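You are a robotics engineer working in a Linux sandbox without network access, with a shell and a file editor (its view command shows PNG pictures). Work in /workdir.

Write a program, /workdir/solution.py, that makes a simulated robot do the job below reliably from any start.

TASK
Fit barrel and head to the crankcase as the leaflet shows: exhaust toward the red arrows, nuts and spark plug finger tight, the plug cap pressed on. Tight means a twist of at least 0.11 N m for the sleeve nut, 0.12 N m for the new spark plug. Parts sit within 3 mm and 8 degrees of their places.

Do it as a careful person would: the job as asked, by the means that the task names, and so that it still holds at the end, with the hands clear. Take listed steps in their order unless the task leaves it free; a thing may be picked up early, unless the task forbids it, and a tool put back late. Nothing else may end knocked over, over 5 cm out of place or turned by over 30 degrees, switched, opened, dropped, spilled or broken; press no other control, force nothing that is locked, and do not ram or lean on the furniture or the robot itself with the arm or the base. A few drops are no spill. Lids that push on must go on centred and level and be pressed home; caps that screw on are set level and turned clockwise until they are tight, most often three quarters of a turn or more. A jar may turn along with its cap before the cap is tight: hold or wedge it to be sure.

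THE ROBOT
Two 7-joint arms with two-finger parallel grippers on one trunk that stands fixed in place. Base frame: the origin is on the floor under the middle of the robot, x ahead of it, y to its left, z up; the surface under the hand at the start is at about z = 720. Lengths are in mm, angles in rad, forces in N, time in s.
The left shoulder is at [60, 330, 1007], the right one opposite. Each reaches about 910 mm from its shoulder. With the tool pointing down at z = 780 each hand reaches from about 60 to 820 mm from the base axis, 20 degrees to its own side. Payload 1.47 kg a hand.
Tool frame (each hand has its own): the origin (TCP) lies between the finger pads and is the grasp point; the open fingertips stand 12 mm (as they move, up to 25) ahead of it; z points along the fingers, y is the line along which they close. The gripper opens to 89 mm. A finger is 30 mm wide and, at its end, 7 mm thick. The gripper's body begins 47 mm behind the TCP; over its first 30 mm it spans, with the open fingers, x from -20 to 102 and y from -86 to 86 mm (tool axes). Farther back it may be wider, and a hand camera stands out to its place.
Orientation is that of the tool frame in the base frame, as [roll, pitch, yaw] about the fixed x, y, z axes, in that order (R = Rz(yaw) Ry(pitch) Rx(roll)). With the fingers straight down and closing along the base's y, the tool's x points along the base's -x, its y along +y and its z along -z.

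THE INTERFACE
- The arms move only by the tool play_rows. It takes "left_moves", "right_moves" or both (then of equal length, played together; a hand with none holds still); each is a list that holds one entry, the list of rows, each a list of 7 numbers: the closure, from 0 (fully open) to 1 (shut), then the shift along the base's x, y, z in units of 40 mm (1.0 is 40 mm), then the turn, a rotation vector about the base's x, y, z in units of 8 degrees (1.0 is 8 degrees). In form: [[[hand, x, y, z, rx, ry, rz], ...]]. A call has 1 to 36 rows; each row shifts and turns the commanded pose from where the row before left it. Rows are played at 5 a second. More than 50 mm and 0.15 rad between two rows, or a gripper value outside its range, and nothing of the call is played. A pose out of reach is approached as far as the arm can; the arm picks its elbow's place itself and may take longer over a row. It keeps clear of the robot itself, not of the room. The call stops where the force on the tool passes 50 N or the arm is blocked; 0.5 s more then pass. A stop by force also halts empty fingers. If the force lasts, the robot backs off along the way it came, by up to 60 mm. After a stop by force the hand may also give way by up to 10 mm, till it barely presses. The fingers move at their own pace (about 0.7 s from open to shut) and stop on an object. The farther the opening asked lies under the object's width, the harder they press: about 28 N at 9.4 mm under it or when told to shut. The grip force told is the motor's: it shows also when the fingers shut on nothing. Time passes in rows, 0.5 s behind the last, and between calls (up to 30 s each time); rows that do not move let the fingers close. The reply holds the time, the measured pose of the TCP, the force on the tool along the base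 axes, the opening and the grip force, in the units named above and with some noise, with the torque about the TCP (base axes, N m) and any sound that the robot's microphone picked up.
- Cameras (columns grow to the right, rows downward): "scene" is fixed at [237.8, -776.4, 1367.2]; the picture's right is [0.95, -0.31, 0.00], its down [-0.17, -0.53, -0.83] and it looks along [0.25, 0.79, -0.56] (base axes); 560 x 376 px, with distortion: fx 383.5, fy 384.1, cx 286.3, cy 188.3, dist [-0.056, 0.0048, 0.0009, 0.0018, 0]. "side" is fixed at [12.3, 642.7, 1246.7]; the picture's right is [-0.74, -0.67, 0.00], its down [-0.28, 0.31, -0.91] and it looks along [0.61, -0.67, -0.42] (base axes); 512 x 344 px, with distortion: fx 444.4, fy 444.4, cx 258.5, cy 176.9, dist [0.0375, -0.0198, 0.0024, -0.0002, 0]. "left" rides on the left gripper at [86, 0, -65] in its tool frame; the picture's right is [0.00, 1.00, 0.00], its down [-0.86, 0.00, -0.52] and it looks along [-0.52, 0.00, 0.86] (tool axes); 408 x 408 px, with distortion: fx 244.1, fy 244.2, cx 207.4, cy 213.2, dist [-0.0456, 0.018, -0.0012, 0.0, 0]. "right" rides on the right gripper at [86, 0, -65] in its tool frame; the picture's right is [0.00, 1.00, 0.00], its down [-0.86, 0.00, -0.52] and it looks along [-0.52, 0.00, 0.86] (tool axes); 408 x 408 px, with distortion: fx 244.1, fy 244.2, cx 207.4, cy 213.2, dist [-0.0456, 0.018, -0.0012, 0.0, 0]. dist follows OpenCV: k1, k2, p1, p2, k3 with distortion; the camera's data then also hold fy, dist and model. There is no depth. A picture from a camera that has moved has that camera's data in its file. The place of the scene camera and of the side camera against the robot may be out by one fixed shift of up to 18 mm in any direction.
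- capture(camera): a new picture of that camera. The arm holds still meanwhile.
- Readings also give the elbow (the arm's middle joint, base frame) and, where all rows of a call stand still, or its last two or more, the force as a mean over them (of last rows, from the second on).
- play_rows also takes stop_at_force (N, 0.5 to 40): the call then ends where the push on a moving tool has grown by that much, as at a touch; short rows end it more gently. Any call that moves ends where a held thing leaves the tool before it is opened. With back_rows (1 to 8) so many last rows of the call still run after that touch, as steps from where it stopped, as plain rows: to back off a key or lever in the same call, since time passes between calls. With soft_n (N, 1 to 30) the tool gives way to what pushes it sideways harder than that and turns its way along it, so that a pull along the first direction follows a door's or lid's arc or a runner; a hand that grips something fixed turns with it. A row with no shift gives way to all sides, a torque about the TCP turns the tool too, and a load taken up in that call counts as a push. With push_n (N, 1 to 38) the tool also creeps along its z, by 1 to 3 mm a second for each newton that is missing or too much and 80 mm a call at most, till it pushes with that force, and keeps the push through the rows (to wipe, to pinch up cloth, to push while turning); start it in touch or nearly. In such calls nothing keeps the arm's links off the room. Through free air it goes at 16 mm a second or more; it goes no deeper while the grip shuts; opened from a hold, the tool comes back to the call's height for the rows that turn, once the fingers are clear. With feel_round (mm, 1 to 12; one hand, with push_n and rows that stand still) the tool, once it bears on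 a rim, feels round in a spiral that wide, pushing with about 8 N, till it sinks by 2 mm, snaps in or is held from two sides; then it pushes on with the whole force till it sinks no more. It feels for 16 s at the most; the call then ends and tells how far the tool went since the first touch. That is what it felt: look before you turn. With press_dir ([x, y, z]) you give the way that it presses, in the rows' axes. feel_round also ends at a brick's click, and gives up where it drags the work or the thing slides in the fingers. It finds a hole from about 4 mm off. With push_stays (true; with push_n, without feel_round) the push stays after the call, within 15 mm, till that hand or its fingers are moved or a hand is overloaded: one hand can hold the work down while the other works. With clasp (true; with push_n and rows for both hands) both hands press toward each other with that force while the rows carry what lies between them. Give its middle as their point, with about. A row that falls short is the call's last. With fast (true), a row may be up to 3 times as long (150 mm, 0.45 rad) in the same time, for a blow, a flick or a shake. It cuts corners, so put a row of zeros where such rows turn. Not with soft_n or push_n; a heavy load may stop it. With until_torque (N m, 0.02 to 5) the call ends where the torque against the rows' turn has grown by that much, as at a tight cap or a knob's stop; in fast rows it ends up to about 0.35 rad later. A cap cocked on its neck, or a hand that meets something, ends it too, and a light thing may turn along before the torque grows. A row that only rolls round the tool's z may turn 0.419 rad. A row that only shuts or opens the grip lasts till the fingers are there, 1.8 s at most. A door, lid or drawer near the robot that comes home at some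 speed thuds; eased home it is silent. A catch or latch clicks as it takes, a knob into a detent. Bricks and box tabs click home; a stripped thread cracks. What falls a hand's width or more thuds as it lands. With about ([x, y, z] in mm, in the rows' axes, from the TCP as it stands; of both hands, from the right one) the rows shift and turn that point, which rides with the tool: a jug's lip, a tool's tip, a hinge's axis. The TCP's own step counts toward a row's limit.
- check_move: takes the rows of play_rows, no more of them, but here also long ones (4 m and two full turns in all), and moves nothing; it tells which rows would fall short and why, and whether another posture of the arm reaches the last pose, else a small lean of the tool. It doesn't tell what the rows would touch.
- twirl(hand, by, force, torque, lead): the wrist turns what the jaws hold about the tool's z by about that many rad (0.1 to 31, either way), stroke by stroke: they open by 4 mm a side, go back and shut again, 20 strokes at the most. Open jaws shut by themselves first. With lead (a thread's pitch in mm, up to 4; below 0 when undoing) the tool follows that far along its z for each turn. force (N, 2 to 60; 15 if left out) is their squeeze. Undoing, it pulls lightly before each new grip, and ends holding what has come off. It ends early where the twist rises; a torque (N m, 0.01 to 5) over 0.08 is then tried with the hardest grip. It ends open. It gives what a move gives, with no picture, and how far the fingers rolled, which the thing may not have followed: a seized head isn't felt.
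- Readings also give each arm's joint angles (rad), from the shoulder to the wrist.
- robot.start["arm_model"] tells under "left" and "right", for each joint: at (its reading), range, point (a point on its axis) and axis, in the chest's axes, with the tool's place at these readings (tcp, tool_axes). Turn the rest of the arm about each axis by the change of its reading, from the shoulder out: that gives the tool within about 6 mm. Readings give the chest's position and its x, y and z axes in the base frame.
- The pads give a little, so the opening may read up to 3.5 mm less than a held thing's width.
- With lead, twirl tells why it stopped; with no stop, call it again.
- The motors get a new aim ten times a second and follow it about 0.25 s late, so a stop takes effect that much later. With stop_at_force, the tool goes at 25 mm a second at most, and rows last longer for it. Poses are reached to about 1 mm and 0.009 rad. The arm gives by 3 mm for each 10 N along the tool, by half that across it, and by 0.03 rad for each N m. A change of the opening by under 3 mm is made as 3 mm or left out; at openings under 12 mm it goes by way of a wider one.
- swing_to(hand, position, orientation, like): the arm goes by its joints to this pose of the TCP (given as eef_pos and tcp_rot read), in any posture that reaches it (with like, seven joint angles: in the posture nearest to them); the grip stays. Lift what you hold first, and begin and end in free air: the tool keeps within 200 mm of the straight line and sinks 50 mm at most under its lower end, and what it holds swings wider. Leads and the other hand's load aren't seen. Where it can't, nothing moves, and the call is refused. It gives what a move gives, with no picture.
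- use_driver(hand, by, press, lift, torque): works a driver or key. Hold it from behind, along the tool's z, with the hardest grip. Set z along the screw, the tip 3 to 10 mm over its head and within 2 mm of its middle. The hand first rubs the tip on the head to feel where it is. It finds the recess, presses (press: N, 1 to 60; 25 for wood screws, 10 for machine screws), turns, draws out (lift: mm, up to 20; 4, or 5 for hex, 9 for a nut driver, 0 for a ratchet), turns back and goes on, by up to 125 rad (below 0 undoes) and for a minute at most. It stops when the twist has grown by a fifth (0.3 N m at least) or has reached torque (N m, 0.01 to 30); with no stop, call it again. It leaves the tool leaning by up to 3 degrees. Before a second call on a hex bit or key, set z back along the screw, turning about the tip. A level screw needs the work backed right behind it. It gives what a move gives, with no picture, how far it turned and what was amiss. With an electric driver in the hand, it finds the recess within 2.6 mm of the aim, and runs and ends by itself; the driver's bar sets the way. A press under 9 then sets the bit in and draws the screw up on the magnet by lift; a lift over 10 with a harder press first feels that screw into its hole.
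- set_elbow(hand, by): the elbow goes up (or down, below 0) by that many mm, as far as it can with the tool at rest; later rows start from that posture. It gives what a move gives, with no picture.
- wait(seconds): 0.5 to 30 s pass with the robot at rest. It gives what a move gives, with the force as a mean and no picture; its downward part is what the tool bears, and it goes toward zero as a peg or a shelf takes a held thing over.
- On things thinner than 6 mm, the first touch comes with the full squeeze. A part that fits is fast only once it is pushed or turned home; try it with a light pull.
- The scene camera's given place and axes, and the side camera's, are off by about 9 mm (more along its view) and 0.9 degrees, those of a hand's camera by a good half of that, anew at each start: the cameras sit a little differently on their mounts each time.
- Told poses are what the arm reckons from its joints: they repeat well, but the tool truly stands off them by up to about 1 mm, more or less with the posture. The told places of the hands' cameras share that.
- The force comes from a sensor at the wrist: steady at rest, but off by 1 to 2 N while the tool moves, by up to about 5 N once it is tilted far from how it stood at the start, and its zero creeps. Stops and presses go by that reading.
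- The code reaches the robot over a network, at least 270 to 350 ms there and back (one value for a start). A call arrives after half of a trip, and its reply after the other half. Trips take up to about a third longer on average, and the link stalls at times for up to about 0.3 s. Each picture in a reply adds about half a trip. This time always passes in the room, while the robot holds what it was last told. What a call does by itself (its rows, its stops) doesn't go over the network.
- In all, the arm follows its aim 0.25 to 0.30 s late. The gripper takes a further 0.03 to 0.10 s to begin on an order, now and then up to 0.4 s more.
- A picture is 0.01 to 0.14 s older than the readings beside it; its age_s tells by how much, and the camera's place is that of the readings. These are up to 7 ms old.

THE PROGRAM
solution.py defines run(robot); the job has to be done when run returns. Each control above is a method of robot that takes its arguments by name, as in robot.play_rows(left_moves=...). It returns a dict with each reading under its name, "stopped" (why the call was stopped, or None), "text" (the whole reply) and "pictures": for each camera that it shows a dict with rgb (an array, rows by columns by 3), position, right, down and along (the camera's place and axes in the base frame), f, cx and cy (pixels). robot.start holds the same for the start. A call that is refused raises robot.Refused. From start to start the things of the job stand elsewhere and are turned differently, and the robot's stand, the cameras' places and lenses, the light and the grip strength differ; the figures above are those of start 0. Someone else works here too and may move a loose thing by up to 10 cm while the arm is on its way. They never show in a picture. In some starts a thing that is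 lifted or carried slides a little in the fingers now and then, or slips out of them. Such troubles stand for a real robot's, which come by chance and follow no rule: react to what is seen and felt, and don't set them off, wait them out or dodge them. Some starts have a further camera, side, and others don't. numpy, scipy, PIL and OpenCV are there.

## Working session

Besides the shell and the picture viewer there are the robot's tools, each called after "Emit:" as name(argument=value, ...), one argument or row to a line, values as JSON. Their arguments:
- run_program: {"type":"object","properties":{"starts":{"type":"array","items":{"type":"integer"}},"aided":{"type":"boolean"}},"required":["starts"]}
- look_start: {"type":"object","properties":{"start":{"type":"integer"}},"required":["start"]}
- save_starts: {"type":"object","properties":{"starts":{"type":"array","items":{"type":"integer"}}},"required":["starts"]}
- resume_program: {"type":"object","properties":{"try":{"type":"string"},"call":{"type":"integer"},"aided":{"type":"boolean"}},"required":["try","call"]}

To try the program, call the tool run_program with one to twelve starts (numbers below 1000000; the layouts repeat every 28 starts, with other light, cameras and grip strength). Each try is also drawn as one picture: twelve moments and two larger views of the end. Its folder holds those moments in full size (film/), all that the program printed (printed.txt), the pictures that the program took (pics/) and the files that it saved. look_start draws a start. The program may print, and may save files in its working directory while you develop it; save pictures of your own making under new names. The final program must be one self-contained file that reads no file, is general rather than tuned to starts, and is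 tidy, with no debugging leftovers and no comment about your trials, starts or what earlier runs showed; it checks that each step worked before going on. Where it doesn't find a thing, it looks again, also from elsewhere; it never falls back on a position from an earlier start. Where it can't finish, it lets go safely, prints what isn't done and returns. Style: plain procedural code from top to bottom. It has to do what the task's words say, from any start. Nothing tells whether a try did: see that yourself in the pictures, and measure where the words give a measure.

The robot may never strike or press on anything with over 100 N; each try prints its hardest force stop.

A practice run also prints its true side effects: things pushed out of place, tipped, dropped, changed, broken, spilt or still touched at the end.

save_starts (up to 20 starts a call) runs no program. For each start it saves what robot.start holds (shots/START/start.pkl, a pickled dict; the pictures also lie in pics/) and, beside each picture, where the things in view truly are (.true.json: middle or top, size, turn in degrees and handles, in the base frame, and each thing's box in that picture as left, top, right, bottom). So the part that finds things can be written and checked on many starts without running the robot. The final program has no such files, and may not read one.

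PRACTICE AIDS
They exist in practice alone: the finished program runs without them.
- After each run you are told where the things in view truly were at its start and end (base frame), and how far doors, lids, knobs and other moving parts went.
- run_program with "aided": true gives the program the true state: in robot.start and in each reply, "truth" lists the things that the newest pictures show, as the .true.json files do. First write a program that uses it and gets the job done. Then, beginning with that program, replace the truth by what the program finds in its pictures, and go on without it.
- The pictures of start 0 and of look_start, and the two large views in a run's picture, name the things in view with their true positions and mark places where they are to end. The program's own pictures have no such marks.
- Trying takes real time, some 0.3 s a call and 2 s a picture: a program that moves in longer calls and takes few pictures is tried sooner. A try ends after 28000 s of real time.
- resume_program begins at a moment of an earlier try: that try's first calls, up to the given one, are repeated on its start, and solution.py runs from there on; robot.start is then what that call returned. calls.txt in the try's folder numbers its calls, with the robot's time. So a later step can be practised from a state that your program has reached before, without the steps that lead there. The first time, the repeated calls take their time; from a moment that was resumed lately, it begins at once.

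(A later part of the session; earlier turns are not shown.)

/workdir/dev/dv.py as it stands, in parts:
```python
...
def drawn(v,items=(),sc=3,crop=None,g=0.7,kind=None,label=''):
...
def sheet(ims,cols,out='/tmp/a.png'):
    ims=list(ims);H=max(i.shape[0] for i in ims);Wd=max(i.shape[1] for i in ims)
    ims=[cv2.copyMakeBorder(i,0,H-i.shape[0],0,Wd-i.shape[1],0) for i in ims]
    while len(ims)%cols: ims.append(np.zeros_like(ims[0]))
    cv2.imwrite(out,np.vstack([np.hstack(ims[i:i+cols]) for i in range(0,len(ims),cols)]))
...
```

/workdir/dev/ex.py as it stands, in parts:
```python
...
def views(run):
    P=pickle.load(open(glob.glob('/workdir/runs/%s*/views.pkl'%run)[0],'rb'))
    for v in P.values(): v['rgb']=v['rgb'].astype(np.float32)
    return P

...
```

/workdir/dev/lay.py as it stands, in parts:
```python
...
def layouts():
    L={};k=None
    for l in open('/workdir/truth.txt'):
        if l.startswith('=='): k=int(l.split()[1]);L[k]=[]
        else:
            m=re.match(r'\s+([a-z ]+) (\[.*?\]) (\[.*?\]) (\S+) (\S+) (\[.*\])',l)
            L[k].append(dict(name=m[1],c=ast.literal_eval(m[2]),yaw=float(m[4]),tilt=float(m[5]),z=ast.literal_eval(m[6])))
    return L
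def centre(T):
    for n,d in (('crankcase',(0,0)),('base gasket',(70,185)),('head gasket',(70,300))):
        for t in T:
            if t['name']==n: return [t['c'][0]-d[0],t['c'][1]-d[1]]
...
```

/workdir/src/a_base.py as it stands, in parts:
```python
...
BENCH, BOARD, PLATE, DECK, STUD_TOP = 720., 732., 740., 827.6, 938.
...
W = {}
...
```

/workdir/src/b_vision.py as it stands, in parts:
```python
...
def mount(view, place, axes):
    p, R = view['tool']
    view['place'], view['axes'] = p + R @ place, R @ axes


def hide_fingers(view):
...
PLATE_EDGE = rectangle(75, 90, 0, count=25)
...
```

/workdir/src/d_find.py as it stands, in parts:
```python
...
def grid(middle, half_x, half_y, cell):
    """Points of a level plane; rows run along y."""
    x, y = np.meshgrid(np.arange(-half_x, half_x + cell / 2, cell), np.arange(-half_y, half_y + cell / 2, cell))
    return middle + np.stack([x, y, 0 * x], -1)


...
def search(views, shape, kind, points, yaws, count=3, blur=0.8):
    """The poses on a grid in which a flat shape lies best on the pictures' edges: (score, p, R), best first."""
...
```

Emit:
run_program(
  starts=[1,3,9,10,11,12,17,21,23,25,27,59],
  aided=true,
)

```text
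start 1: the program crashed; ended at 0 s after 0 calls; force stops 0; side effects: none; picture: runs/021_start1/film.png
truly, at the start (base frame, mm): base gasket middle [463.0, 510.0, 745.0], turned -90.0 degrees; cylinder barrel middle [311.0, 635.0, 773.0], turned 177.0 degrees; head gasket middle [463.0, 625.0, 745.0], turned -90.0 degrees; finned head middle [243.0, 342.0, 751.0], turned 12.0 degrees; washer middle [463.0, 165.0, 743.0], turned -90.0 degrees; washer middle [463.0, 115.0, 743.0], turned -90.0 degrees; washer middle [463.0, 65.0, 743.0], turned -90.0 degrees; washer middle [463.0, 15.0, 743.0], turned -90.0 degrees; sleeve nut middle [246.0, 9.0, 739.0], turned 25.0 degrees; sleeve nut middle [546.0, 304.0, 737.0], turned 2.0 degrees; sleeve nut middle [386.0, -9.0, 739.0], turned 12.0 degrees; sleeve nut middle [433.0, 169.0, 739.0], turned -2.0 degrees; new spark plug middle [536.0, 71.0, 735.0], turned -8.0 degrees; plug cap middle [297.0, 6.0, 742.0], turned 74.0 degrees; leaflet middle [642.0, 515.0, 995.0], turned -90.0 degrees; hammer middle [686.0, 123.0, 861.0], turned -93.0 degrees
truly, at the end (base frame, mm): base gasket middle [463.0, 510.0, 745.0], turned -90.0 degrees; cylinder barrel middle [311.0, 635.0, 773.0], turned 177.0 degrees; head gasket middle [463.0, 625.0, 745.0], turned -90.0 degrees; finned head middle [243.0, 342.0, 751.0], turned 12.0 degrees; washer middle [463.0, 165.0, 743.0], turned -90.0 degrees; washer middle [463.0, 115.0, 743.0], turned -90.0 degrees; washer middle [463.0, 65.0, 743.0], turned -90.0 degrees; washer middle [463.0, 15.0, 743.0], turned -90.0 degrees; sleeve nut middle [246.0, 9.0, 739.0], turned 25.0 degrees; sleeve nut middle [546.0, 304.0, 737.0], turned 2.0 degrees; sleeve nut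 middle [386.0, -9.0, 739.0], turned 12.0 degrees; sleeve nut middle [433.0, 169.0, 739.0], turned -2.0 degrees; new spark plug middle [536.0, 71.0, 735.0], turned -8.0 degrees; plug cap middle [297.0, 6.0, 742.0], turned 74.0 degrees; leaflet middle [642.0, 515.0, 995.0], turned -90.0 degrees; hammer middle [686.0, 123.0, 861.0], turned -93.0 degrees
Traceback (most recent call last):
  File "solution.py", line 1130, in run
    views=find_engine();print(L,W['engine'][0][:2]-TAB[L][0],heading(W['engine'][1][:,0]),heading(W['exhaust'][:,0]),[round(v,2) for v in W['wood']['left']],W['now']['clock'])
  File "solution.py", line 1033, in find_engine
    calibrate(hand)
    ~~~~~~~~~^^^^^^
  File "solution.py", line 1023, in calibrate
    raise Trouble('the %s camera could not be measured' % hand)
<run_path>.Trouble: the left camera could not be measured

start 3: the program crashed; ended at 0 s after 0 calls; force stops 0; side effects: none; picture: runs/021_start3/film.png
truly, at the start (base frame, mm): base gasket middle [763.0, 160.0, 745.0], turned -90.0 degrees; cylinder barrel middle [626.0, 155.0, 773.0], turned -90.0 degrees; head gasket middle [763.0, 275.0, 745.0], turned -90.0 degrees; finned head middle [659.0, 329.0, 751.0], turned 90.0 degrees; washer middle [763.0, -185.0, 743.0], turned -90.0 degrees; washer middle [763.0, -235.0, 743.0], turned -90.0 degrees; washer middle [763.0, -285.0, 743.0], turned -90.0 degrees; washer middle [763.0, -335.0, 743.0], turned -90.0 degrees; sleeve nut middle [857.0, -29.0, 727.0], turned 7.0 degrees; sleeve nut middle [747.0, -404.0, 739.0], turned -53.0 degrees; sleeve nut middle [654.0, -340.0, 739.0], turned -132.0 degrees; sleeve nut middle [562.0, -235.0, 739.0], turned -6.0 degrees; new spark plug middle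 [556.0, 8.0, 742.0], turned -123.0 degrees; plug cap middle [634.0, -156.0, 742.0], turned -61.0 degrees; crankcase middle [693.0, -25.0, 835.0], turned -90.0 degrees; engine board middle [663.0, -25.0, 734.0], turned -90.0 degrees
truly, at the end (base frame, mm): base gasket middle [763.0, 160.0, 745.0], turned -90.0 degrees; cylinder barrel middle [626.0, 155.0, 773.0], turned -90.0 degrees; head gasket middle [763.0, 275.0, 745.0], turned -90.0 degrees; finned head middle [659.0, 329.0, 751.0], turned 90.0 degrees; washer middle [763.0, -185.0, 743.0], turned -90.0 degrees; washer middle [763.0, -235.0, 743.0], turned -90.0 degrees; washer middle [763.0, -285.0, 743.0], turned -90.0 degrees; washer middle [763.0, -335.0, 743.0], turned -90.0 degrees; sleeve nut middle [857.0, -29.0, 727.0], turned 7.0 degrees; sleeve nut middle [747.0, -404.0, 739.0], turned -53.0 degrees; sleeve nut middle [654.0, -340.0, 739.0], turned -132.0 degrees; sleeve nut middle [562.0, -235.0, 739.0], turned -6.0 degrees; new spark plug middle [556.0, 8.0, 742.0], turned -123.0 degrees; plug cap middle [634.0, -156.0, 742.0], turned -61.0 degrees; crankcase middle [693.0, -25.0, 835.0], turned -90.0 degrees; engine board middle [663.0, -25.0, 734.0], turned -90.0 degrees
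Traceback (most recent call last):
  File "solution.py", line 1130, in run
    views=find_engine();print(L,W['engine'][0][:2]-TAB[L][0],heading(W['engine'][1][:,0]),heading(W['exhaust'][:,0]),[round(v,2) for v in W['wood']['left']],W['now']['clock'])
  File "solution.py", line 1033, in find_engine
    calibrate(hand)
    ~~~~~~~~~^^^^^^
  File "solution.py", line 1023, in calibrate
    raise Trouble('the %s camera could not be measured' % hand)
<run_path>.Trouble: the left camera could not be measured

start 9: the program crashed; ended at 0 s after 0 calls; force stops 0; side effects: none; picture: runs/021_start9/film.png
truly, at the start (base frame, mm): base gasket middle [563.0, 110.0, 745.0], turned -90.0 degrees; cylinder barrel middle [396.0, 111.0, 773.0], turned 116.0 degrees; head gasket middle [563.0, 225.0, 745.0], turned -90.0 degrees; finned head middle [443.0, 240.0, 751.0], turned -90.0 degrees; washer middle [563.0, -235.0, 743.0], turned -90.0 degrees; washer middle [563.0, -285.0, 743.0], turned -90.0 degrees; washer middle [563.0, -335.0, 743.0], turned -90.0 degrees; washer middle [563.0, -385.0, 743.0], turned -90.0 degrees; sleeve nut middle [381.0, -174.0, 739.0], turned 59.0 degrees; sleeve nut middle [640.0, -74.0, 727.0], turned 15.0 degrees; sleeve nut middle [451.0, -424.0, 739.0], turned -58.0 degrees; sleeve nut middle [382.0, -294.0, 739.0], turned 95.0 degrees; new spark plug middle [337.0, -364.0, 742.0], turned 93.0 degrees; plug cap middle [381.0, -231.0, 742.0], turned 43.0 degrees; crankcase middle [493.0, -75.0, 835.0], turned -90.0 degrees; leaflet middle [742.0, 115.0, 995.0], turned -90.0 degrees
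truly, at the end (base frame, mm): base gasket middle [563.0, 110.0, 745.0], turned -90.0 degrees; cylinder barrel middle [396.0, 111.0, 773.0], turned 116.0 degrees; head gasket middle [563.0, 225.0, 745.0], turned -90.0 degrees; finned head middle [443.0, 240.0, 751.0], turned -90.0 degrees; washer middle [563.0, -235.0, 743.0], turned -90.0 degrees; washer middle [563.0, -285.0, 743.0], turned -90.0 degrees; washer middle [563.0, -335.0, 743.0], turned -90.0 degrees; washer middle [563.0, -385.0, 743.0], turned -90.0 degrees; sleeve nut middle [381.0, -174.0, 739.0], turned 59.0 degrees; sleeve nut middle [640.0, -74.0, 727.0], turned 15.0 degrees; sleeve nut middle [451.0, -424.0, 739.0], turned -58.0 degrees; sleeve nut middle [382.0, -294.0, 739.0], turned 95.0 degrees; new spark plug middle [337.0, -364.0, 742.0], turned 93.0 degrees; plug cap middle [381.0, -231.0, 742.0], turned 43.0 degrees; crankcase middle [493.0, -75.0, 835.0], turned -90.0 degrees; leaflet middle [742.0, 115.0, 995.0], turned -90.0 degrees
Traceback (most recent call last):
  File "solution.py", line 1130, in run
    views=find_engine();print(L,W['engine'][0][:2]-TAB[L][0],heading(W['engine'][1][:,0]),heading(W['exhaust'][:,0]),[round(v,2) for v in W['wood']['left']],W['now']['clock'])
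  File "solution.py", line 1033, in find_engine
    calibrate(hand)
    ~~~~~~~~~^^^^^^
  File "solution.py", line 1023, in calibrate
    raise Trouble('the %s camera could not be measured' % hand)
<run_path>.Trouble: the left camera could not be measured

start 10: the program crashed; ended at 0 s after 0 calls; force stops 0; side effects: none; picture: runs/021_start10/film.png
truly, at the start (base frame, mm): base gasket middle [663.0, 160.0, 745.0], turned -90.0 degrees; cylinder barrel middle [526.0, 155.0, 773.0], turned -90.0 degrees; head gasket middle [663.0, 275.0, 745.0], turned -90.0 degrees; finned head middle [480.0, 292.0, 751.0], turned 170.0 degrees; washer middle [663.0, -185.0, 743.0], turned -90.0 degrees; washer middle [663.0, -235.0, 743.0], turned -90.0 degrees; washer middle [663.0, -285.0, 743.0], turned -90.0 degrees; washer middle [663.0, -335.0, 743.0], turned -90.0 degrees; sleeve nut middle [734.0, 32.0, 736.0], turned 1.0 degrees; sleeve nut middle [691.0, -28.0, 739.0], turned -18.0 degrees; sleeve nut middle [476.0, -362.0, 739.0], turned -30.0 degrees; sleeve nut middle [523.0, -343.0, 739.0], turned -87.0 degrees; new spark plug middle [449.0, -251.0, 742.0], turned -152.0 degrees; plug cap middle [464.0, -142.0, 742.0], turned -178.0 degrees; crankcase middle [593.0, -25.0, 835.0], turned -90.0 degrees
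truly, at the end (base frame, mm): base gasket middle [663.0, 160.0, 745.0], turned -90.0 degrees; cylinder barrel middle [526.0, 155.0, 773.0], turned -90.0 degrees; head gasket middle [663.0, 275.0, 745.0], turned -90.0 degrees; finned head middle [480.0, 292.0, 751.0], turned 170.0 degrees; washer middle [663.0, -185.0, 743.0], turned -90.0 degrees; washer middle [663.0, -235.0, 743.0], turned -90.0 degrees; washer middle [663.0, -285.0, 743.0], turned -90.0 degrees; washer middle [663.0, -335.0, 743.0], turned -90.0 degrees; sleeve nut middle [734.0, 32.0, 736.0], turned 1.0 degrees; sleeve nut middle [691.0, -28.0, 739.0], turned -18.0 degrees; sleeve nut middle [476.0, -362.0, 739.0], turned -30.0 degrees; sleeve nut middle [523.0, -343.0, 739.0], turned -87.0 degrees; new spark plug middle [449.0, -251.0, 742.0], turned -152.0 degrees; plug cap middle [464.0, -142.0, 742.0], turned -178.0 degrees; crankcase middle [593.0, -25.0, 835.0], turned -90.0 degrees
Traceback (most recent call last):
  File "solution.py", line 1130, in run
    views=find_engine();print(L,W['engine'][0][:2]-TAB[L][0],heading(W['engine'][1][:,0]),heading(W['exhaust'][:,0]),[round(v,2) for v in W['wood']['left']],W['now']['clock'])
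  File "solution.py", line 1033, in find_engine
    calibrate(hand)
    ~~~~~~~~~^^^^^^
  File "solution.py", line 1023, in calibrate
    raise Trouble('the %s camera could not be measured' % hand)
<run_path>.Trouble: the left camera could not be measured

start 11: the program crashed; ended at 0 s after 0 calls; force stops 0; side effects: none; picture: runs/021_start11/film.png
truly, at the start (base frame, mm): base gasket middle [713.0, 160.0, 745.0], turned -90.0 degrees; cylinder barrel middle [565.0, 153.0, 773.0], turned -108.0 degrees; head gasket middle [713.0, 275.0, 745.0], turned -90.0 degrees; finned head middle [550.0, 327.0, 751.0], turned 121.0 degrees; washer middle [713.0, -185.0, 743.0], turned -90.0 degrees; washer middle [713.0, -235.0, 743.0], turned -90.0 degrees; washer middle [713.0, -285.0, 743.0], turned -90.0 degrees; washer middle [713.0, -335.0, 743.0], turned -90.0 degrees; sleeve nut middle [506.0, -211.0, 739.0], turned -131.0 degrees; sleeve nut middle [716.0, -373.0, 739.0], turned 179.0 degrees; sleeve nut middle [572.0, -147.0, 739.0], turned 3.0 degrees; sleeve nut middle [611.0, -181.0, 739.0], turned -35.0 degrees; new spark plug middle [539.0, -37.0, 744.0], turned -131.0 degrees; plug cap middle [614.0, -351.0, 742.0], turned -140.0 degrees; crankcase middle [643.0, -25.0, 835.0], turned -90.0 degrees; engine board middle [613.0, -25.0, 734.0], turned -90.0 degrees
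truly, at the end (base frame, mm): base gasket middle [713.0, 160.0, 745.0], turned -90.0 degrees; cylinder barrel middle [565.0, 153.0, 773.0], turned -108.0 degrees; head gasket middle [713.0, 275.0, 745.0], turned -90.0 degrees; finned head middle [550.0, 327.0, 751.0], turned 121.0 degrees; washer middle [713.0, -185.0, 743.0], turned -90.0 degrees; washer middle [713.0, -235.0, 743.0], turned -90.0 degrees; washer middle [713.0, -285.0, 743.0], turned -90.0 degrees; washer middle [713.0, -335.0, 743.0], turned -90.0 degrees; sleeve nut middle [506.0, -211.0, 739.0], turned -131.0 degrees; sleeve nut middle [716.0, -373.0, 739.0], turned 179.0 degrees; sleeve nut middle [572.0, -147.0, 739.0], turned 3.0 degrees; sleeve nut middle [611.0, -181.0, 739.0], turned -35.0 degrees; new spark plug middle [539.0, -37.0, 744.0], turned -131.0 degrees; plug cap middle [614.0, -351.0, 742.0], turned -140.0 degrees; crankcase middle [643.0, -25.0, 835.0], turned -90.0 degrees; engine board middle [613.0, -25.0, 734.0], turned -90.0 degrees
Traceback (most recent call last):
  File "solution.py", line 1130, in run
    views=find_engine();print(L,W['engine'][0][:2]-TAB[L][0],heading(W['engine'][1][:,0]),heading(W['exhaust'][:,0]),[round(v,2) for v in W['wood']['left']],W['now']['clock'])
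  File "solution.py", line 1033, in find_engine
    calibrate(hand)
    ~~~~~~~~~^^^^^^
  File "solution.py", line 1023, in calibrate
    raise Trouble('the %s camera could not be measured' % hand)
<run_path>.Trouble: the left camera could not be measured

start 12: the program crashed; ended at 0 s after 0 calls; force stops 0; side effects: none; picture: runs/021_start12/film.png
truly, at the start (base frame, mm): base gasket middle [563.0, 210.0, 745.0], turned -90.0 degrees; cylinder barrel middle [400.0, 202.0, 773.0], turned 176.0 degrees; head gasket middle [563.0, 325.0, 745.0], turned -90.0 degrees; finned head middle [359.0, 335.0, 751.0], turned -156.0 degrees; washer middle [563.0, -135.0, 743.0], turned -90.0 degrees; washer middle [563.0, -185.0, 743.0], turned -90.0 degrees; washer middle [563.0, -235.0, 743.0], turned -90.0 degrees; washer middle [563.0, -285.0, 743.0], turned -90.0 degrees; sleeve nut middle [381.0, 47.0, 739.0], turned 109.0 degrees; sleeve nut middle [435.0, -258.0, 739.0], turned -88.0 degrees; sleeve nut middle [355.0, -134.0, 739.0], turned 15.0 degrees; sleeve nut middle [382.0, -302.0, 739.0], turned -63.0 degrees; new spark plug middle [393.0, -247.0, 742.0], turned -146.0 degrees; plug cap middle [598.0, 6.0, 742.0], turned 122.0 degrees; leaflet middle [725.0, 219.0, 995.0], turned -89.0 degrees; crankcase middle [493.0, 25.0, 835.0], turned -90.0 degrees
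truly, at the end (base frame, mm): base gasket middle [563.0, 210.0, 745.0], turned -90.0 degrees; cylinder barrel middle [400.0, 202.0, 773.0], turned 176.0 degrees; head gasket middle [563.0, 325.0, 745.0], turned -90.0 degrees; finned head middle [359.0, 335.0, 751.0], turned -156.0 degrees; washer middle [563.0, -135.0, 743.0], turned -90.0 degrees; washer middle [563.0, -185.0, 743.0], turned -90.0 degrees; washer middle [563.0, -235.0, 743.0], turned -90.0 degrees; washer middle [563.0, -285.0, 743.0], turned -90.0 degrees; sleeve nut middle [381.0, 47.0, 739.0], turned 109.0 degrees; sleeve nut middle [435.0, -258.0, 739.0], turned -88.0 degrees; sleeve nut middle [355.0, -134.0, 739.0], turned 15.0 degrees; sleeve nut middle [382.0, -302.0, 739.0], turned -63.0 degrees; new spark plug middle [393.0, -247.0, 742.0], turned -146.0 degrees; plug cap middle [598.0, 6.0, 742.0], turned 122.0 degrees; leaflet middle [725.0, 219.0, 995.0], turned -89.0 degrees; crankcase middle [493.0, 25.0, 835.0], turned -90.0 degrees
Traceback (most recent call last):
  File "solution.py", line 1130, in run
    views=find_engine();print(L,W['engine'][0][:2]-TAB[L][0],heading(W['engine'][1][:,0]),heading(W['exhaust'][:,0]),[round(v,2) for v in W['wood']['left']],W['now']['clock'])
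  File "solution.py", line 1033, in find_engine
    calibrate(hand)
    ~~~~~~~~~^^^^^^
  File "solution.py", line 1023, in calibrate
    raise Trouble('the %s camera could not be measured' % hand)
<run_path>.Trouble: the left camera could not be measured

start 17: the program crashed; ended at 34 s after 16 calls; force stops 0; side effects: none; picture: runs/021_start17/film.png
truly, at the start (base frame, mm): base gasket middle [713.0, 160.0, 745.0], turned -90.0 degrees; cylinder barrel middle [545.0, 147.0, 773.0], turned -11.0 degrees; head gasket middle [713.0, 275.0, 745.0], turned -90.0 degrees; finned head middle [562.0, 292.0, 751.0], turned 70.0 degrees; washer middle [713.0, -185.0, 743.0], turned -90.0 degrees; washer middle [713.0, -235.0, 743.0], turned -90.0 degrees; washer middle [713.0, -285.0, 743.0], turned -90.0 degrees; washer middle [713.0, -335.0, 743.0], turned -90.0 degrees; sleeve nut middle [515.0, -274.0, 739.0], turned 84.0 degrees; sleeve nut middle [632.0, -137.0, 739.0], turned -83.0 degrees; sleeve nut middle [588.0, -378.0, 739.0], turned 95.0 degrees; sleeve nut middle [683.0, -373.0, 739.0], turned 110.0 degrees; new spark plug middle [720.0, -378.0, 742.0], turned 102.0 degrees; plug cap middle [626.0, -402.0, 742.0], turned 34.0 degrees; crankcase middle [643.0, -25.0, 835.0], turned -90.0 degrees
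truly, at the end (base frame, mm): base gasket middle [713.0, 160.0, 745.0], turned -90.0 degrees; cylinder barrel middle [545.0, 147.0, 773.0], turned -11.0 degrees; head gasket middle [713.0, 275.0, 745.0], turned -90.0 degrees; finned head middle [562.0, 292.0, 751.0], turned 70.0 degrees; washer middle [713.0, -185.0, 743.0], turned -90.0 degrees; washer middle [713.0, -285.0, 743.0], turned -90.0 degrees; washer middle [713.0, -335.0, 743.0], turned -90.0 degrees; sleeve nut middle [515.0, -274.0, 739.0], turned 84.0 degrees; sleeve nut middle [632.0, -137.0, 739.0], turned -83.0 degrees; sleeve nut middle [588.0, -378.0, 739.0], turned 95.0 degrees; sleeve nut middle [683.0, -373.0, 739.0], turned 110.0 degrees; new spark plug middle [720.0, -378.0, 742.0], turned 102.0 degrees; plug cap middle [626.0, -402.0, 742.0], turned 34.0 degrees; crankcase middle [643.0, -25.0, 835.0], turned -90.0 degrees; engine board middle [613.0, -25.0, 734.0], turned -90.0 degrees
Traceback (most recent call last):
  File "solution.py", line 1130, in run
    views=find_engine();print(L,W['engine'][0][:2]-TAB[L][0],heading(W['engine'][1][:,0]),heading(W['exhaust'][:,0]),[round(v,2) for v in W['wood']['left']],W['now']['clock'])
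  File "solution.py", line 1030, in find_engine
    place_engine(*spot_engine())
                  ~~~~~~~~~~~^^
  File "solution.py", line 1004, in spot_engine
    raise Trouble('the crankcase was not found')
<run_path>.Trouble: the crankcase was not found

start 21: the program crashed; ended at 0 s after 0 calls; force stops 0; side effects: none; picture: runs/021_start21/film.png
truly, at the start (base frame, mm): base gasket middle [563.0, 210.0, 745.0], turned -90.0 degrees; cylinder barrel middle [426.0, 205.0, 773.0], turned -90.0 degrees; head gasket middle [563.0, 325.0, 745.0], turned -90.0 degrees; finned head middle [383.0, 395.0, 751.0], turned 1.0 degrees; washer middle [563.0, -135.0, 743.0], turned -90.0 degrees; washer middle [563.0, -185.0, 743.0], turned -90.0 degrees; washer middle [563.0, -235.0, 743.0], turned -90.0 degrees; washer middle [563.0, -285.0, 743.0], turned -90.0 degrees; sleeve nut middle [591.0, -351.0, 739.0], turned 110.0 degrees; sleeve nut middle [363.0, -307.0, 739.0], turned 133.0 degrees; sleeve nut middle [363.0, -119.0, 739.0], turned 1.0 degrees; sleeve nut middle [635.0, -43.0, 736.0], turned -2.0 degrees; new spark plug middle [364.0, 107.0, 742.0], turned 171.0 degrees; plug cap middle [334.0, 53.0, 742.0], turned -40.0 degrees; crankcase middle [493.0, 25.0, 835.0], turned -90.0 degrees; leaflet middle [735.0, 225.0, 995.0], turned -92.0 degrees
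truly, at the end (base frame, mm): base gasket middle [563.0, 210.0, 745.0], turned -90.0 degrees; cylinder barrel middle [426.0, 205.0, 773.0], turned -90.0 degrees; head gasket middle [563.0, 325.0, 745.0], turned -90.0 degrees; finned head middle [383.0, 395.0, 751.0], turned 1.0 degrees; washer middle [563.0, -135.0, 743.0], turned -90.0 degrees; washer middle [563.0, -185.0, 743.0], turned -90.0 degrees; washer middle [563.0, -235.0, 743.0], turned -90.0 degrees; washer middle [563.0, -285.0, 743.0], turned -90.0 degrees; sleeve nut middle [591.0, -351.0, 739.0], turned 110.0 degrees; sleeve nut middle [363.0, -307.0, 739.0], turned 133.0 degrees; sleeve nut middle [363.0, -119.0, 739.0], turned 1.0 degrees; sleeve nut middle [635.0, -43.0, 736.0], turned -2.0 degrees; new spark plug middle [364.0, 107.0, 742.0], turned 171.0 degrees; plug cap middle [334.0, 53.0, 742.0], turned -40.0 degrees; crankcase middle [493.0, 25.0, 835.0], turned -90.0 degrees; leaflet middle [735.0, 225.0, 995.0], turned -92.0 degrees
Traceback (most recent call last):
  File "solution.py", line 1130, in run
    views=find_engine();print(L,W['engine'][0][:2]-TAB[L][0],heading(W['engine'][1][:,0]),heading(W['exhaust'][:,0]),[round(v,2) for v in W['wood']['left']],W['now']['clock'])
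  File "solution.py", line 1033, in find_engine
    calibrate(hand)
    ~~~~~~~~~^^^^^^
  File "solution.py", line 1023, in calibrate
    raise Trouble('the %s camera could not be measured' % hand)
<run_path>.Trouble: the left camera could not be measured

start 23: the program crashed; ended at 0 s after 0 calls; force stops 0; side effects: none; picture: runs/021_start23/film.png
truly, at the start (base frame, mm): base gasket middle [563.0, 110.0, 745.0], turned -90.0 degrees; cylinder barrel middle [381.0, 111.0, 773.0], turned -49.0 degrees; head gasket middle [563.0, 225.0, 745.0], turned -90.0 degrees; finned head middle [449.0, 287.0, 751.0], turned 75.0 degrees; washer middle [563.0, -235.0, 743.0], turned -90.0 degrees; washer middle [563.0, -285.0, 743.0], turned -90.0 degrees; washer middle [563.0, -335.0, 743.0], turned -90.0 degrees; washer middle [563.0, -385.0, 743.0], turned -90.0 degrees; sleeve nut middle [619.0, -354.0, 739.0], turned 7.0 degrees; sleeve nut middle [596.0, -68.0, 739.0], turned 43.0 degrees; sleeve nut middle [393.0, -422.0, 739.0], turned -173.0 degrees; sleeve nut middle [379.0, -225.0, 739.0], turned 128.0 degrees; new spark plug middle [609.0, -26.0, 742.0], turned -26.0 degrees; plug cap middle [623.0, -248.0, 742.0], turned 126.0 degrees; crankcase middle [493.0, -75.0, 835.0], turned -90.0 degrees; leaflet middle [727.0, 126.0, 995.0], turned -91.0 degrees
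truly, at the end (base frame, mm): base gasket middle [563.0, 110.0, 745.0], turned -90.0 degrees; cylinder barrel middle [381.0, 111.0, 773.0], turned -49.0 degrees; head gasket middle [563.0, 225.0, 745.0], turned -90.0 degrees; finned head middle [449.0, 287.0, 751.0], turned 75.0 degrees; washer middle [563.0, -235.0, 743.0], turned -90.0 degrees; washer middle [563.0, -285.0, 743.0], turned -90.0 degrees; washer middle [563.0, -335.0, 743.0], turned -90.0 degrees; washer middle [563.0, -385.0, 743.0], turned -90.0 degrees; sleeve nut middle [619.0, -354.0, 739.0], turned 7.0 degrees; sleeve nut middle [596.0, -68.0, 739.0], turned 43.0 degrees; sleeve nut middle [393.0, -422.0, 739.0], turned -173.0 degrees; sleeve nut middle [379.0, -225.0, 739.0], turned 128.0 degrees; new spark plug middle [609.0, -26.0, 742.0], turned -26.0 degrees; plug cap middle [623.0, -248.0, 742.0], turned 126.0 degrees; crankcase middle [493.0, -75.0, 835.0], turned -90.0 degrees; leaflet middle [727.0, 126.0, 995.0], turned -91.0 degrees
Traceback (most recent call last):
  File "solution.py", line 1130, in run
    views=find_engine();print(L,W['engine'][0][:2]-TAB[L][0],heading(W['engine'][1][:,0]),heading(W['exhaust'][:,0]),[round(v,2) for v in W['wood']['left']],W['now']['clock'])
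  File "solution.py", line 1033, in find_engine
    calibrate(hand)
    ~~~~~~~~~^^^^^^
  File "solution.py", line 1023, in calibrate
    raise Trouble('the %s camera could not be measured' % hand)
<run_path>.Trouble: the left camera could not be measured

start 25: the program crashed; ended at 0 s after 0 calls; force stops 0; side effects: none; picture: runs/021_start25/film.png
truly, at the start (base frame, mm): base gasket middle [563.0, 210.0, 745.0], turned -90.0 degrees; cylinder barrel middle [432.0, 252.0, 773.0], turned -2.0 degrees; head gasket middle [563.0, 325.0, 745.0], turned -90.0 degrees; finned head middle [432.0, 387.0, 751.0], turned 159.0 degrees; washer middle [563.0, -135.0, 743.0], turned -90.0 degrees; washer middle [563.0, -185.0, 743.0], turned -90.0 degrees; washer middle [563.0, -235.0, 743.0], turned -90.0 degrees; washer middle [563.0, -285.0, 743.0], turned -90.0 degrees; sleeve nut middle [492.0, 152.0, 739.0], turned 21.0 degrees; sleeve nut middle [552.0, -374.0, 727.0], turned 75.0 degrees; sleeve nut middle [363.0, -59.0, 739.0], turned 160.0 degrees; sleeve nut middle [389.0, -284.0, 739.0], turned 78.0 degrees; new spark plug middle [336.0, 10.0, 742.0], turned 30.0 degrees; plug cap middle [514.0, -170.0, 742.0], turned 82.0 degrees; crankcase middle [493.0, 25.0, 835.0], turned -90.0 degrees; engine board middle [463.0, 25.0, 734.0], turned -90.0 degrees
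truly, at the end (base frame, mm): base gasket middle [563.0, 210.0, 745.0], turned -90.0 degrees; cylinder barrel middle [432.0, 252.0, 773.0], turned -2.0 degrees; head gasket middle [563.0, 325.0, 745.0], turned -90.0 degrees; finned head middle [432.0, 387.0, 751.0], turned 159.0 degrees; washer middle [563.0, -135.0, 743.0], turned -90.0 degrees; washer middle [563.0, -185.0, 743.0], turned -90.0 degrees; washer middle [563.0, -235.0, 743.0], turned -90.0 degrees; washer middle [563.0, -285.0, 743.0], turned -90.0 degrees; sleeve nut middle [492.0, 152.0, 739.0], turned 21.0 degrees; sleeve nut middle [552.0, -374.0, 727.0], turned 75.0 degrees; sleeve nut middle [363.0, -59.0, 739.0], turned 160.0 degrees; sleeve nut middle [389.0, -284.0, 739.0], turned 78.0 degrees; new spark plug middle [336.0, 10.0, 742.0], turned 30.0 degrees; plug cap middle [514.0, -170.0, 742.0], turned 82.0 degrees; crankcase middle [493.0, 25.0, 835.0], turned -90.0 degrees; engine board middle [463.0, 25.0, 734.0], turned -90.0 degrees
Traceback (most recent call last):
  File "solution.py", line 1130, in run
    views=find_engine();print(L,W['engine'][0][:2]-TAB[L][0],heading(W['engine'][1][:,0]),heading(W['exhaust'][:,0]),[round(v,2) for v in W['wood']['left']],W['now']['clock'])
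  File "solution.py", line 1033, in find_engine
    calibrate(hand)
    ~~~~~~~~~^^^^^^
  File "solution.py", line 1023, in calibrate
    raise Trouble('the %s camera could not be measured' % hand)
<run_path>.Trouble: the left camera could not be measured

start 27: the program crashed; ended at 0 s after 0 calls; force stops 0; side effects: none; picture: runs/021_start27/film.png
truly, at the start (base frame, mm): base gasket middle [663.0, 10.0, 745.0], turned -90.0 degrees; cylinder barrel middle [466.0, 13.0, 773.0], turned 12.0 degrees; head gasket middle [663.0, 125.0, 745.0], turned -90.0 degrees; finned head middle [539.0, 193.0, 751.0], turned 14.0 degrees; washer middle [663.0, -335.0, 743.0], turned -90.0 degrees; washer middle [663.0, -385.0, 743.0], turned -90.0 degrees; washer middle [663.0, -435.0, 743.0], turned -90.0 degrees; washer middle [663.0, -485.0, 743.0], turned -90.0 degrees; sleeve nut middle [690.0, -298.0, 739.0], turned 156.0 degrees; sleeve nut middle [534.0, -550.0, 739.0], turned -157.0 degrees; sleeve nut middle [618.0, -314.0, 739.0], turned 27.0 degrees; sleeve nut middle [647.0, -534.0, 739.0], turned 25.0 degrees; new spark plug middle [573.0, -326.0, 742.0], turned 58.0 degrees; plug cap middle [571.0, -384.0, 742.0], turned -48.0 degrees; crankcase middle [593.0, -175.0, 835.0], turned -90.0 degrees
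truly, at the end (base frame, mm): base gasket middle [663.0, 10.0, 745.0], turned -90.0 degrees; cylinder barrel middle [466.0, 13.0, 773.0], turned 12.0 degrees; head gasket middle [663.0, 125.0, 745.0], turned -90.0 degrees; finned head middle [539.0, 193.0, 751.0], turned 14.0 degrees; washer middle [663.0, -335.0, 743.0], turned -90.0 degrees; washer middle [663.0, -385.0, 743.0], turned -90.0 degrees; washer middle [663.0, -435.0, 743.0], turned -90.0 degrees; washer middle [663.0, -485.0, 743.0], turned -90.0 degrees; sleeve nut middle [690.0, -298.0, 739.0], turned 156.0 degrees; sleeve nut middle [534.0, -550.0, 739.0], turned -157.0 degrees; sleeve nut middle [618.0, -314.0, 739.0], turned 27.0 degrees; sleeve nut middle [647.0, -534.0, 739.0], turned 25.0 degrees; new spark plug middle [573.0, -326.0, 742.0], turned 58.0 degrees; plug cap middle [571.0, -384.0, 742.0], turned -48.0 degrees; crankcase middle [593.0, -175.0, 835.0], turned -90.0 degrees
Traceback (most recent call last):
  File "solution.py", line 1130, in run
    views=find_engine();print(L,W['engine'][0][:2]-TAB[L][0],heading(W['engine'][1][:,0]),heading(W['exhaust'][:,0]),[round(v,2) for v in W['wood']['left']],W['now']['clock'])
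  File "solution.py", line 1033, in find_engine
    calibrate(hand)
    ~~~~~~~~~^^^^^^
  File "solution.py", line 1023, in calibrate
    raise Trouble('the %s camera could not be measured' % hand)
<run_path>.Trouble: the left camera could not be measured

start 59: the program crashed; ended at 33 s after 16 calls; force stops 0; side effects: none; picture: runs/021_start59/film.png
truly, at the start (base frame, mm): base gasket middle [763.0, 160.0, 745.0], turned -90.0 degrees; cylinder barrel middle [626.0, 155.0, 773.0], turned -90.0 degrees; head gasket middle [763.0, 275.0, 745.0], turned -90.0 degrees; finned head middle [659.0, 329.0, 751.0], turned 90.0 degrees; washer middle [763.0, -185.0, 743.0], turned -90.0 degrees; washer middle [763.0, -235.0, 743.0], turned -90.0 degrees; washer middle [763.0, -285.0, 743.0], turned -90.0 degrees; washer middle [763.0, -335.0, 743.0], turned -90.0 degrees; sleeve nut middle [857.0, -29.0, 727.0], turned 7.0 degrees; sleeve nut middle [747.0, -404.0, 739.0], turned -53.0 degrees; sleeve nut middle [654.0, -340.0, 739.0], turned -132.0 degrees; sleeve nut middle [562.0, -235.0, 739.0], turned -6.0 degrees; new spark plug middle [556.0, 8.0, 742.0], turned -123.0 degrees; plug cap middle [634.0, -156.0, 742.0], turned -61.0 degrees
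truly, at the end (base frame, mm): base gasket middle [763.0, 160.0, 745.0], turned -90.0 degrees; cylinder barrel middle [626.0, 155.0, 773.0], turned -90.0 degrees; head gasket middle [763.0, 275.0, 745.0], turned -90.0 degrees; finned head middle [659.0, 329.0, 751.0], turned 90.0 degrees; washer middle [763.0, -185.0, 743.0], turned -90.0 degrees; washer middle [763.0, -235.0, 743.0], turned -90.0 degrees; washer middle [763.0, -285.0, 743.0], turned -90.0 degrees; washer middle [763.0, -335.0, 743.0], turned -90.0 degrees; sleeve nut middle [857.0, -29.0, 727.0], turned 7.0 degrees; sleeve nut middle [747.0, -404.0, 739.0], turned -53.0 degrees; sleeve nut middle [654.0, -340.0, 739.0], turned -132.0 degrees; sleeve nut middle [562.0, -235.0, 739.0], turned -6.0 degrees; new spark plug middle [556.0, 8.0, 742.0], turned -123.0 degrees; plug cap middle [634.0, -156.0, 742.0], turned -61.0 degrees; crankcase middle [693.0, -25.0, 835.0], turned -90.0 degrees; engine board middle [663.0, -25.0, 734.0], turned -90.0 degrees
Traceback (most recent call last):
  File "solution.py", line 1130, in run
    views=find_engine();print(L,W['engine'][0][:2]-TAB[L][0],heading(W['engine'][1][:,0]),heading(W['exhaust'][:,0]),[round(v,2) for v in W['wood']['left']],W['now']['clock'])
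  File "solution.py", line 1030, in find_engine
    place_engine(*spot_engine())
                  ~~~~~~~~~~~^^
  File "solution.py", line 1004, in spot_engine
    raise Trouble('the crankcase was not found')
<run_path>.Trouble: the crankcase was not found
```

```bash
cd /workdir; cat >> dev/dv.py <<'E'
def load(run):
    """views of a logged run, by call number"""
    d=glob.glob('/workdir/runs/%s*'%run if '_' not in run else '/workdir/runs/%s'%run)[0];D=pickle.load(open(d+'/views.pkl','rb'));W['mount'],W['wood']=D['mount'],D['wood'];out={}
    files=sorted([f for f in glob.glob(d+'/pics/*.png') if not os.path.basename(f).startswith('000')],key=lambda f:int(os.path.basename(f).split('_')[0]))
    for v,f in zip(D['views'],files[-len(D['views']):] if len(files)>len(D['views'])+1 else files):
        v['rgb']=cv2.imread(f)[:,:,::-1].astype(np.float32);v['hidden']=np.zeros(v['rgb'].shape[:2],np.uint8)
        if v['hand']:
            if v['hand'] in W['mount']: mount(v,*W['mount'][v['hand']])
            hide_fingers(v)
        out[v['call']]=v
        if v.get('engine'): W['engine']=v['engine']
    return out
E
cat > /tmp/v.py <<'E'
exec(open('/workdir/dev/dv.py').read())
import sys,json;sys.path.insert(0,'/workdir/dev');import lay
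L=lay.layouts();seen={}
for f in glob.glob('/workdir/shots/*/pics/*.true.json'):
    s=int(f.split('/')[3]);t=json.load(open(f));t=t['things'] if isinstance(t,dict) else t
    for a in t:
        if a['name']=='leaflet': seen[s]=(*(np.array(a['centre'][:2])-lay.centre(L[s%28])).astype(int).tolist(),round(a['yaw']),a['size'] if 'size' in a else 0)
print(sorted(seen.items()))
G=grid(np.array([550.,50,PLATE]),400,600,4);ims=[]
for r in ('021_start17','021_start59'):
    V=load(r)
    for v in V.values():
        print(r,v['camera'],[(round(float(s),2),p[:2].astype(int).tolist()) for s,p,_ in search([v],PLATE_EDGE,'green',G,[0],2,3.5)])
    print([(round(float(s),2),p[:2].astype(int).tolist()) for s,p,_ in search(list(V.values()),PLATE_EDGE,'green',G,[0],3,3.5)])
    ims+=[drawn(v,sc=.8) for v in list(V.values())[:4]]
sheet(ims,4)
E
python /tmp/v.py
```

```text
[(1, (249, 190, -90, [420.0, 136.0, 290.0])), (2, (249, 190, -90, [420.0, 136.0, 290.0])), (5, (243, 197, -92, [420.0, 136.0, 290.0])), (6, (233, 192, -91, [420.0, 136.0, 290.0])), (8, (249, 190, -90, [420.0, 136.0, 290.0])), (9, (249, 190, -90, [420.0, 136.0, 290.0])), (12, (232, 194, -89, [420.0, 136.0, 290.0])), (14, (249, 190, -90, [420.0, 136.0, 290.0])), (16, (249, 190, -90, [420.0, 136.0, 290.0])), (21, (242, 200, -92, [420.0, 136.0, 290.0])), (23, (234, 201, -91, [420.0, 136.0, 290.0])), (24, (249, 190, -90, [420.0, 136.0, 290.0])), (28, (242, 202, -91, [420.0, 136.0, 290.0])), (29, (249, 190, -90, [420.0, 136.0, 290.0])), (57, (249, 190, -90, [420.0, 136.0, 290.0]))]
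021_start17 left [(0.54, [626, 110]), (0.54, [638, -26])]
021_start17 scene [(0.54, [670, 14]), (0.36, [754, 170])]
021_start17 right [(0.57, [638, -26]), (0.37, [674, 118])]
021_start17 scene [(0.54, [670, 14]), (0.45, [542, 450])]
021_start17 left [(0.64, [638, -26]), (0.35, [630, 102])]
021_start17 scene [(0.55, [670, 14]), (0.36, [754, 170])]
021_start17 right [(0.63, [634, -26]), (0.4, [674, 102])]
021_start17 scene [(0.56, [670, 14]), (0.35, [754, 170])]
[(0.5, [654, -18]), (0.42, [678, 106]), (0.4, [750, 182])]
021_start59 left [(0.51, [726, 106]), (0.48, [690, -34])]
021_start59 scene [(0.59, [718, -58]), (0.53, [702, 78])]
021_start59 right [(0.48, [698, -18]), (0.33, [750, 138])]
021_start59 scene [(0.59, [718, -58]), (0.53, [702, 78])]
021_start59 left [(0.64, [690, -30]), (0.42, [722, 114])]
021_start59 scene [(0.6, [718, -58]), (0.53, [702, 82])]
021_start59 right [(0.62, [698, -22]), (0.33, [322, -166])]
021_start59 scene [(0.6, [718, -58]), (0.53, [702, 82])]
[(0.57, [702, 86]), (0.57, [710, -46]), (0.53, [710, 342])]
```

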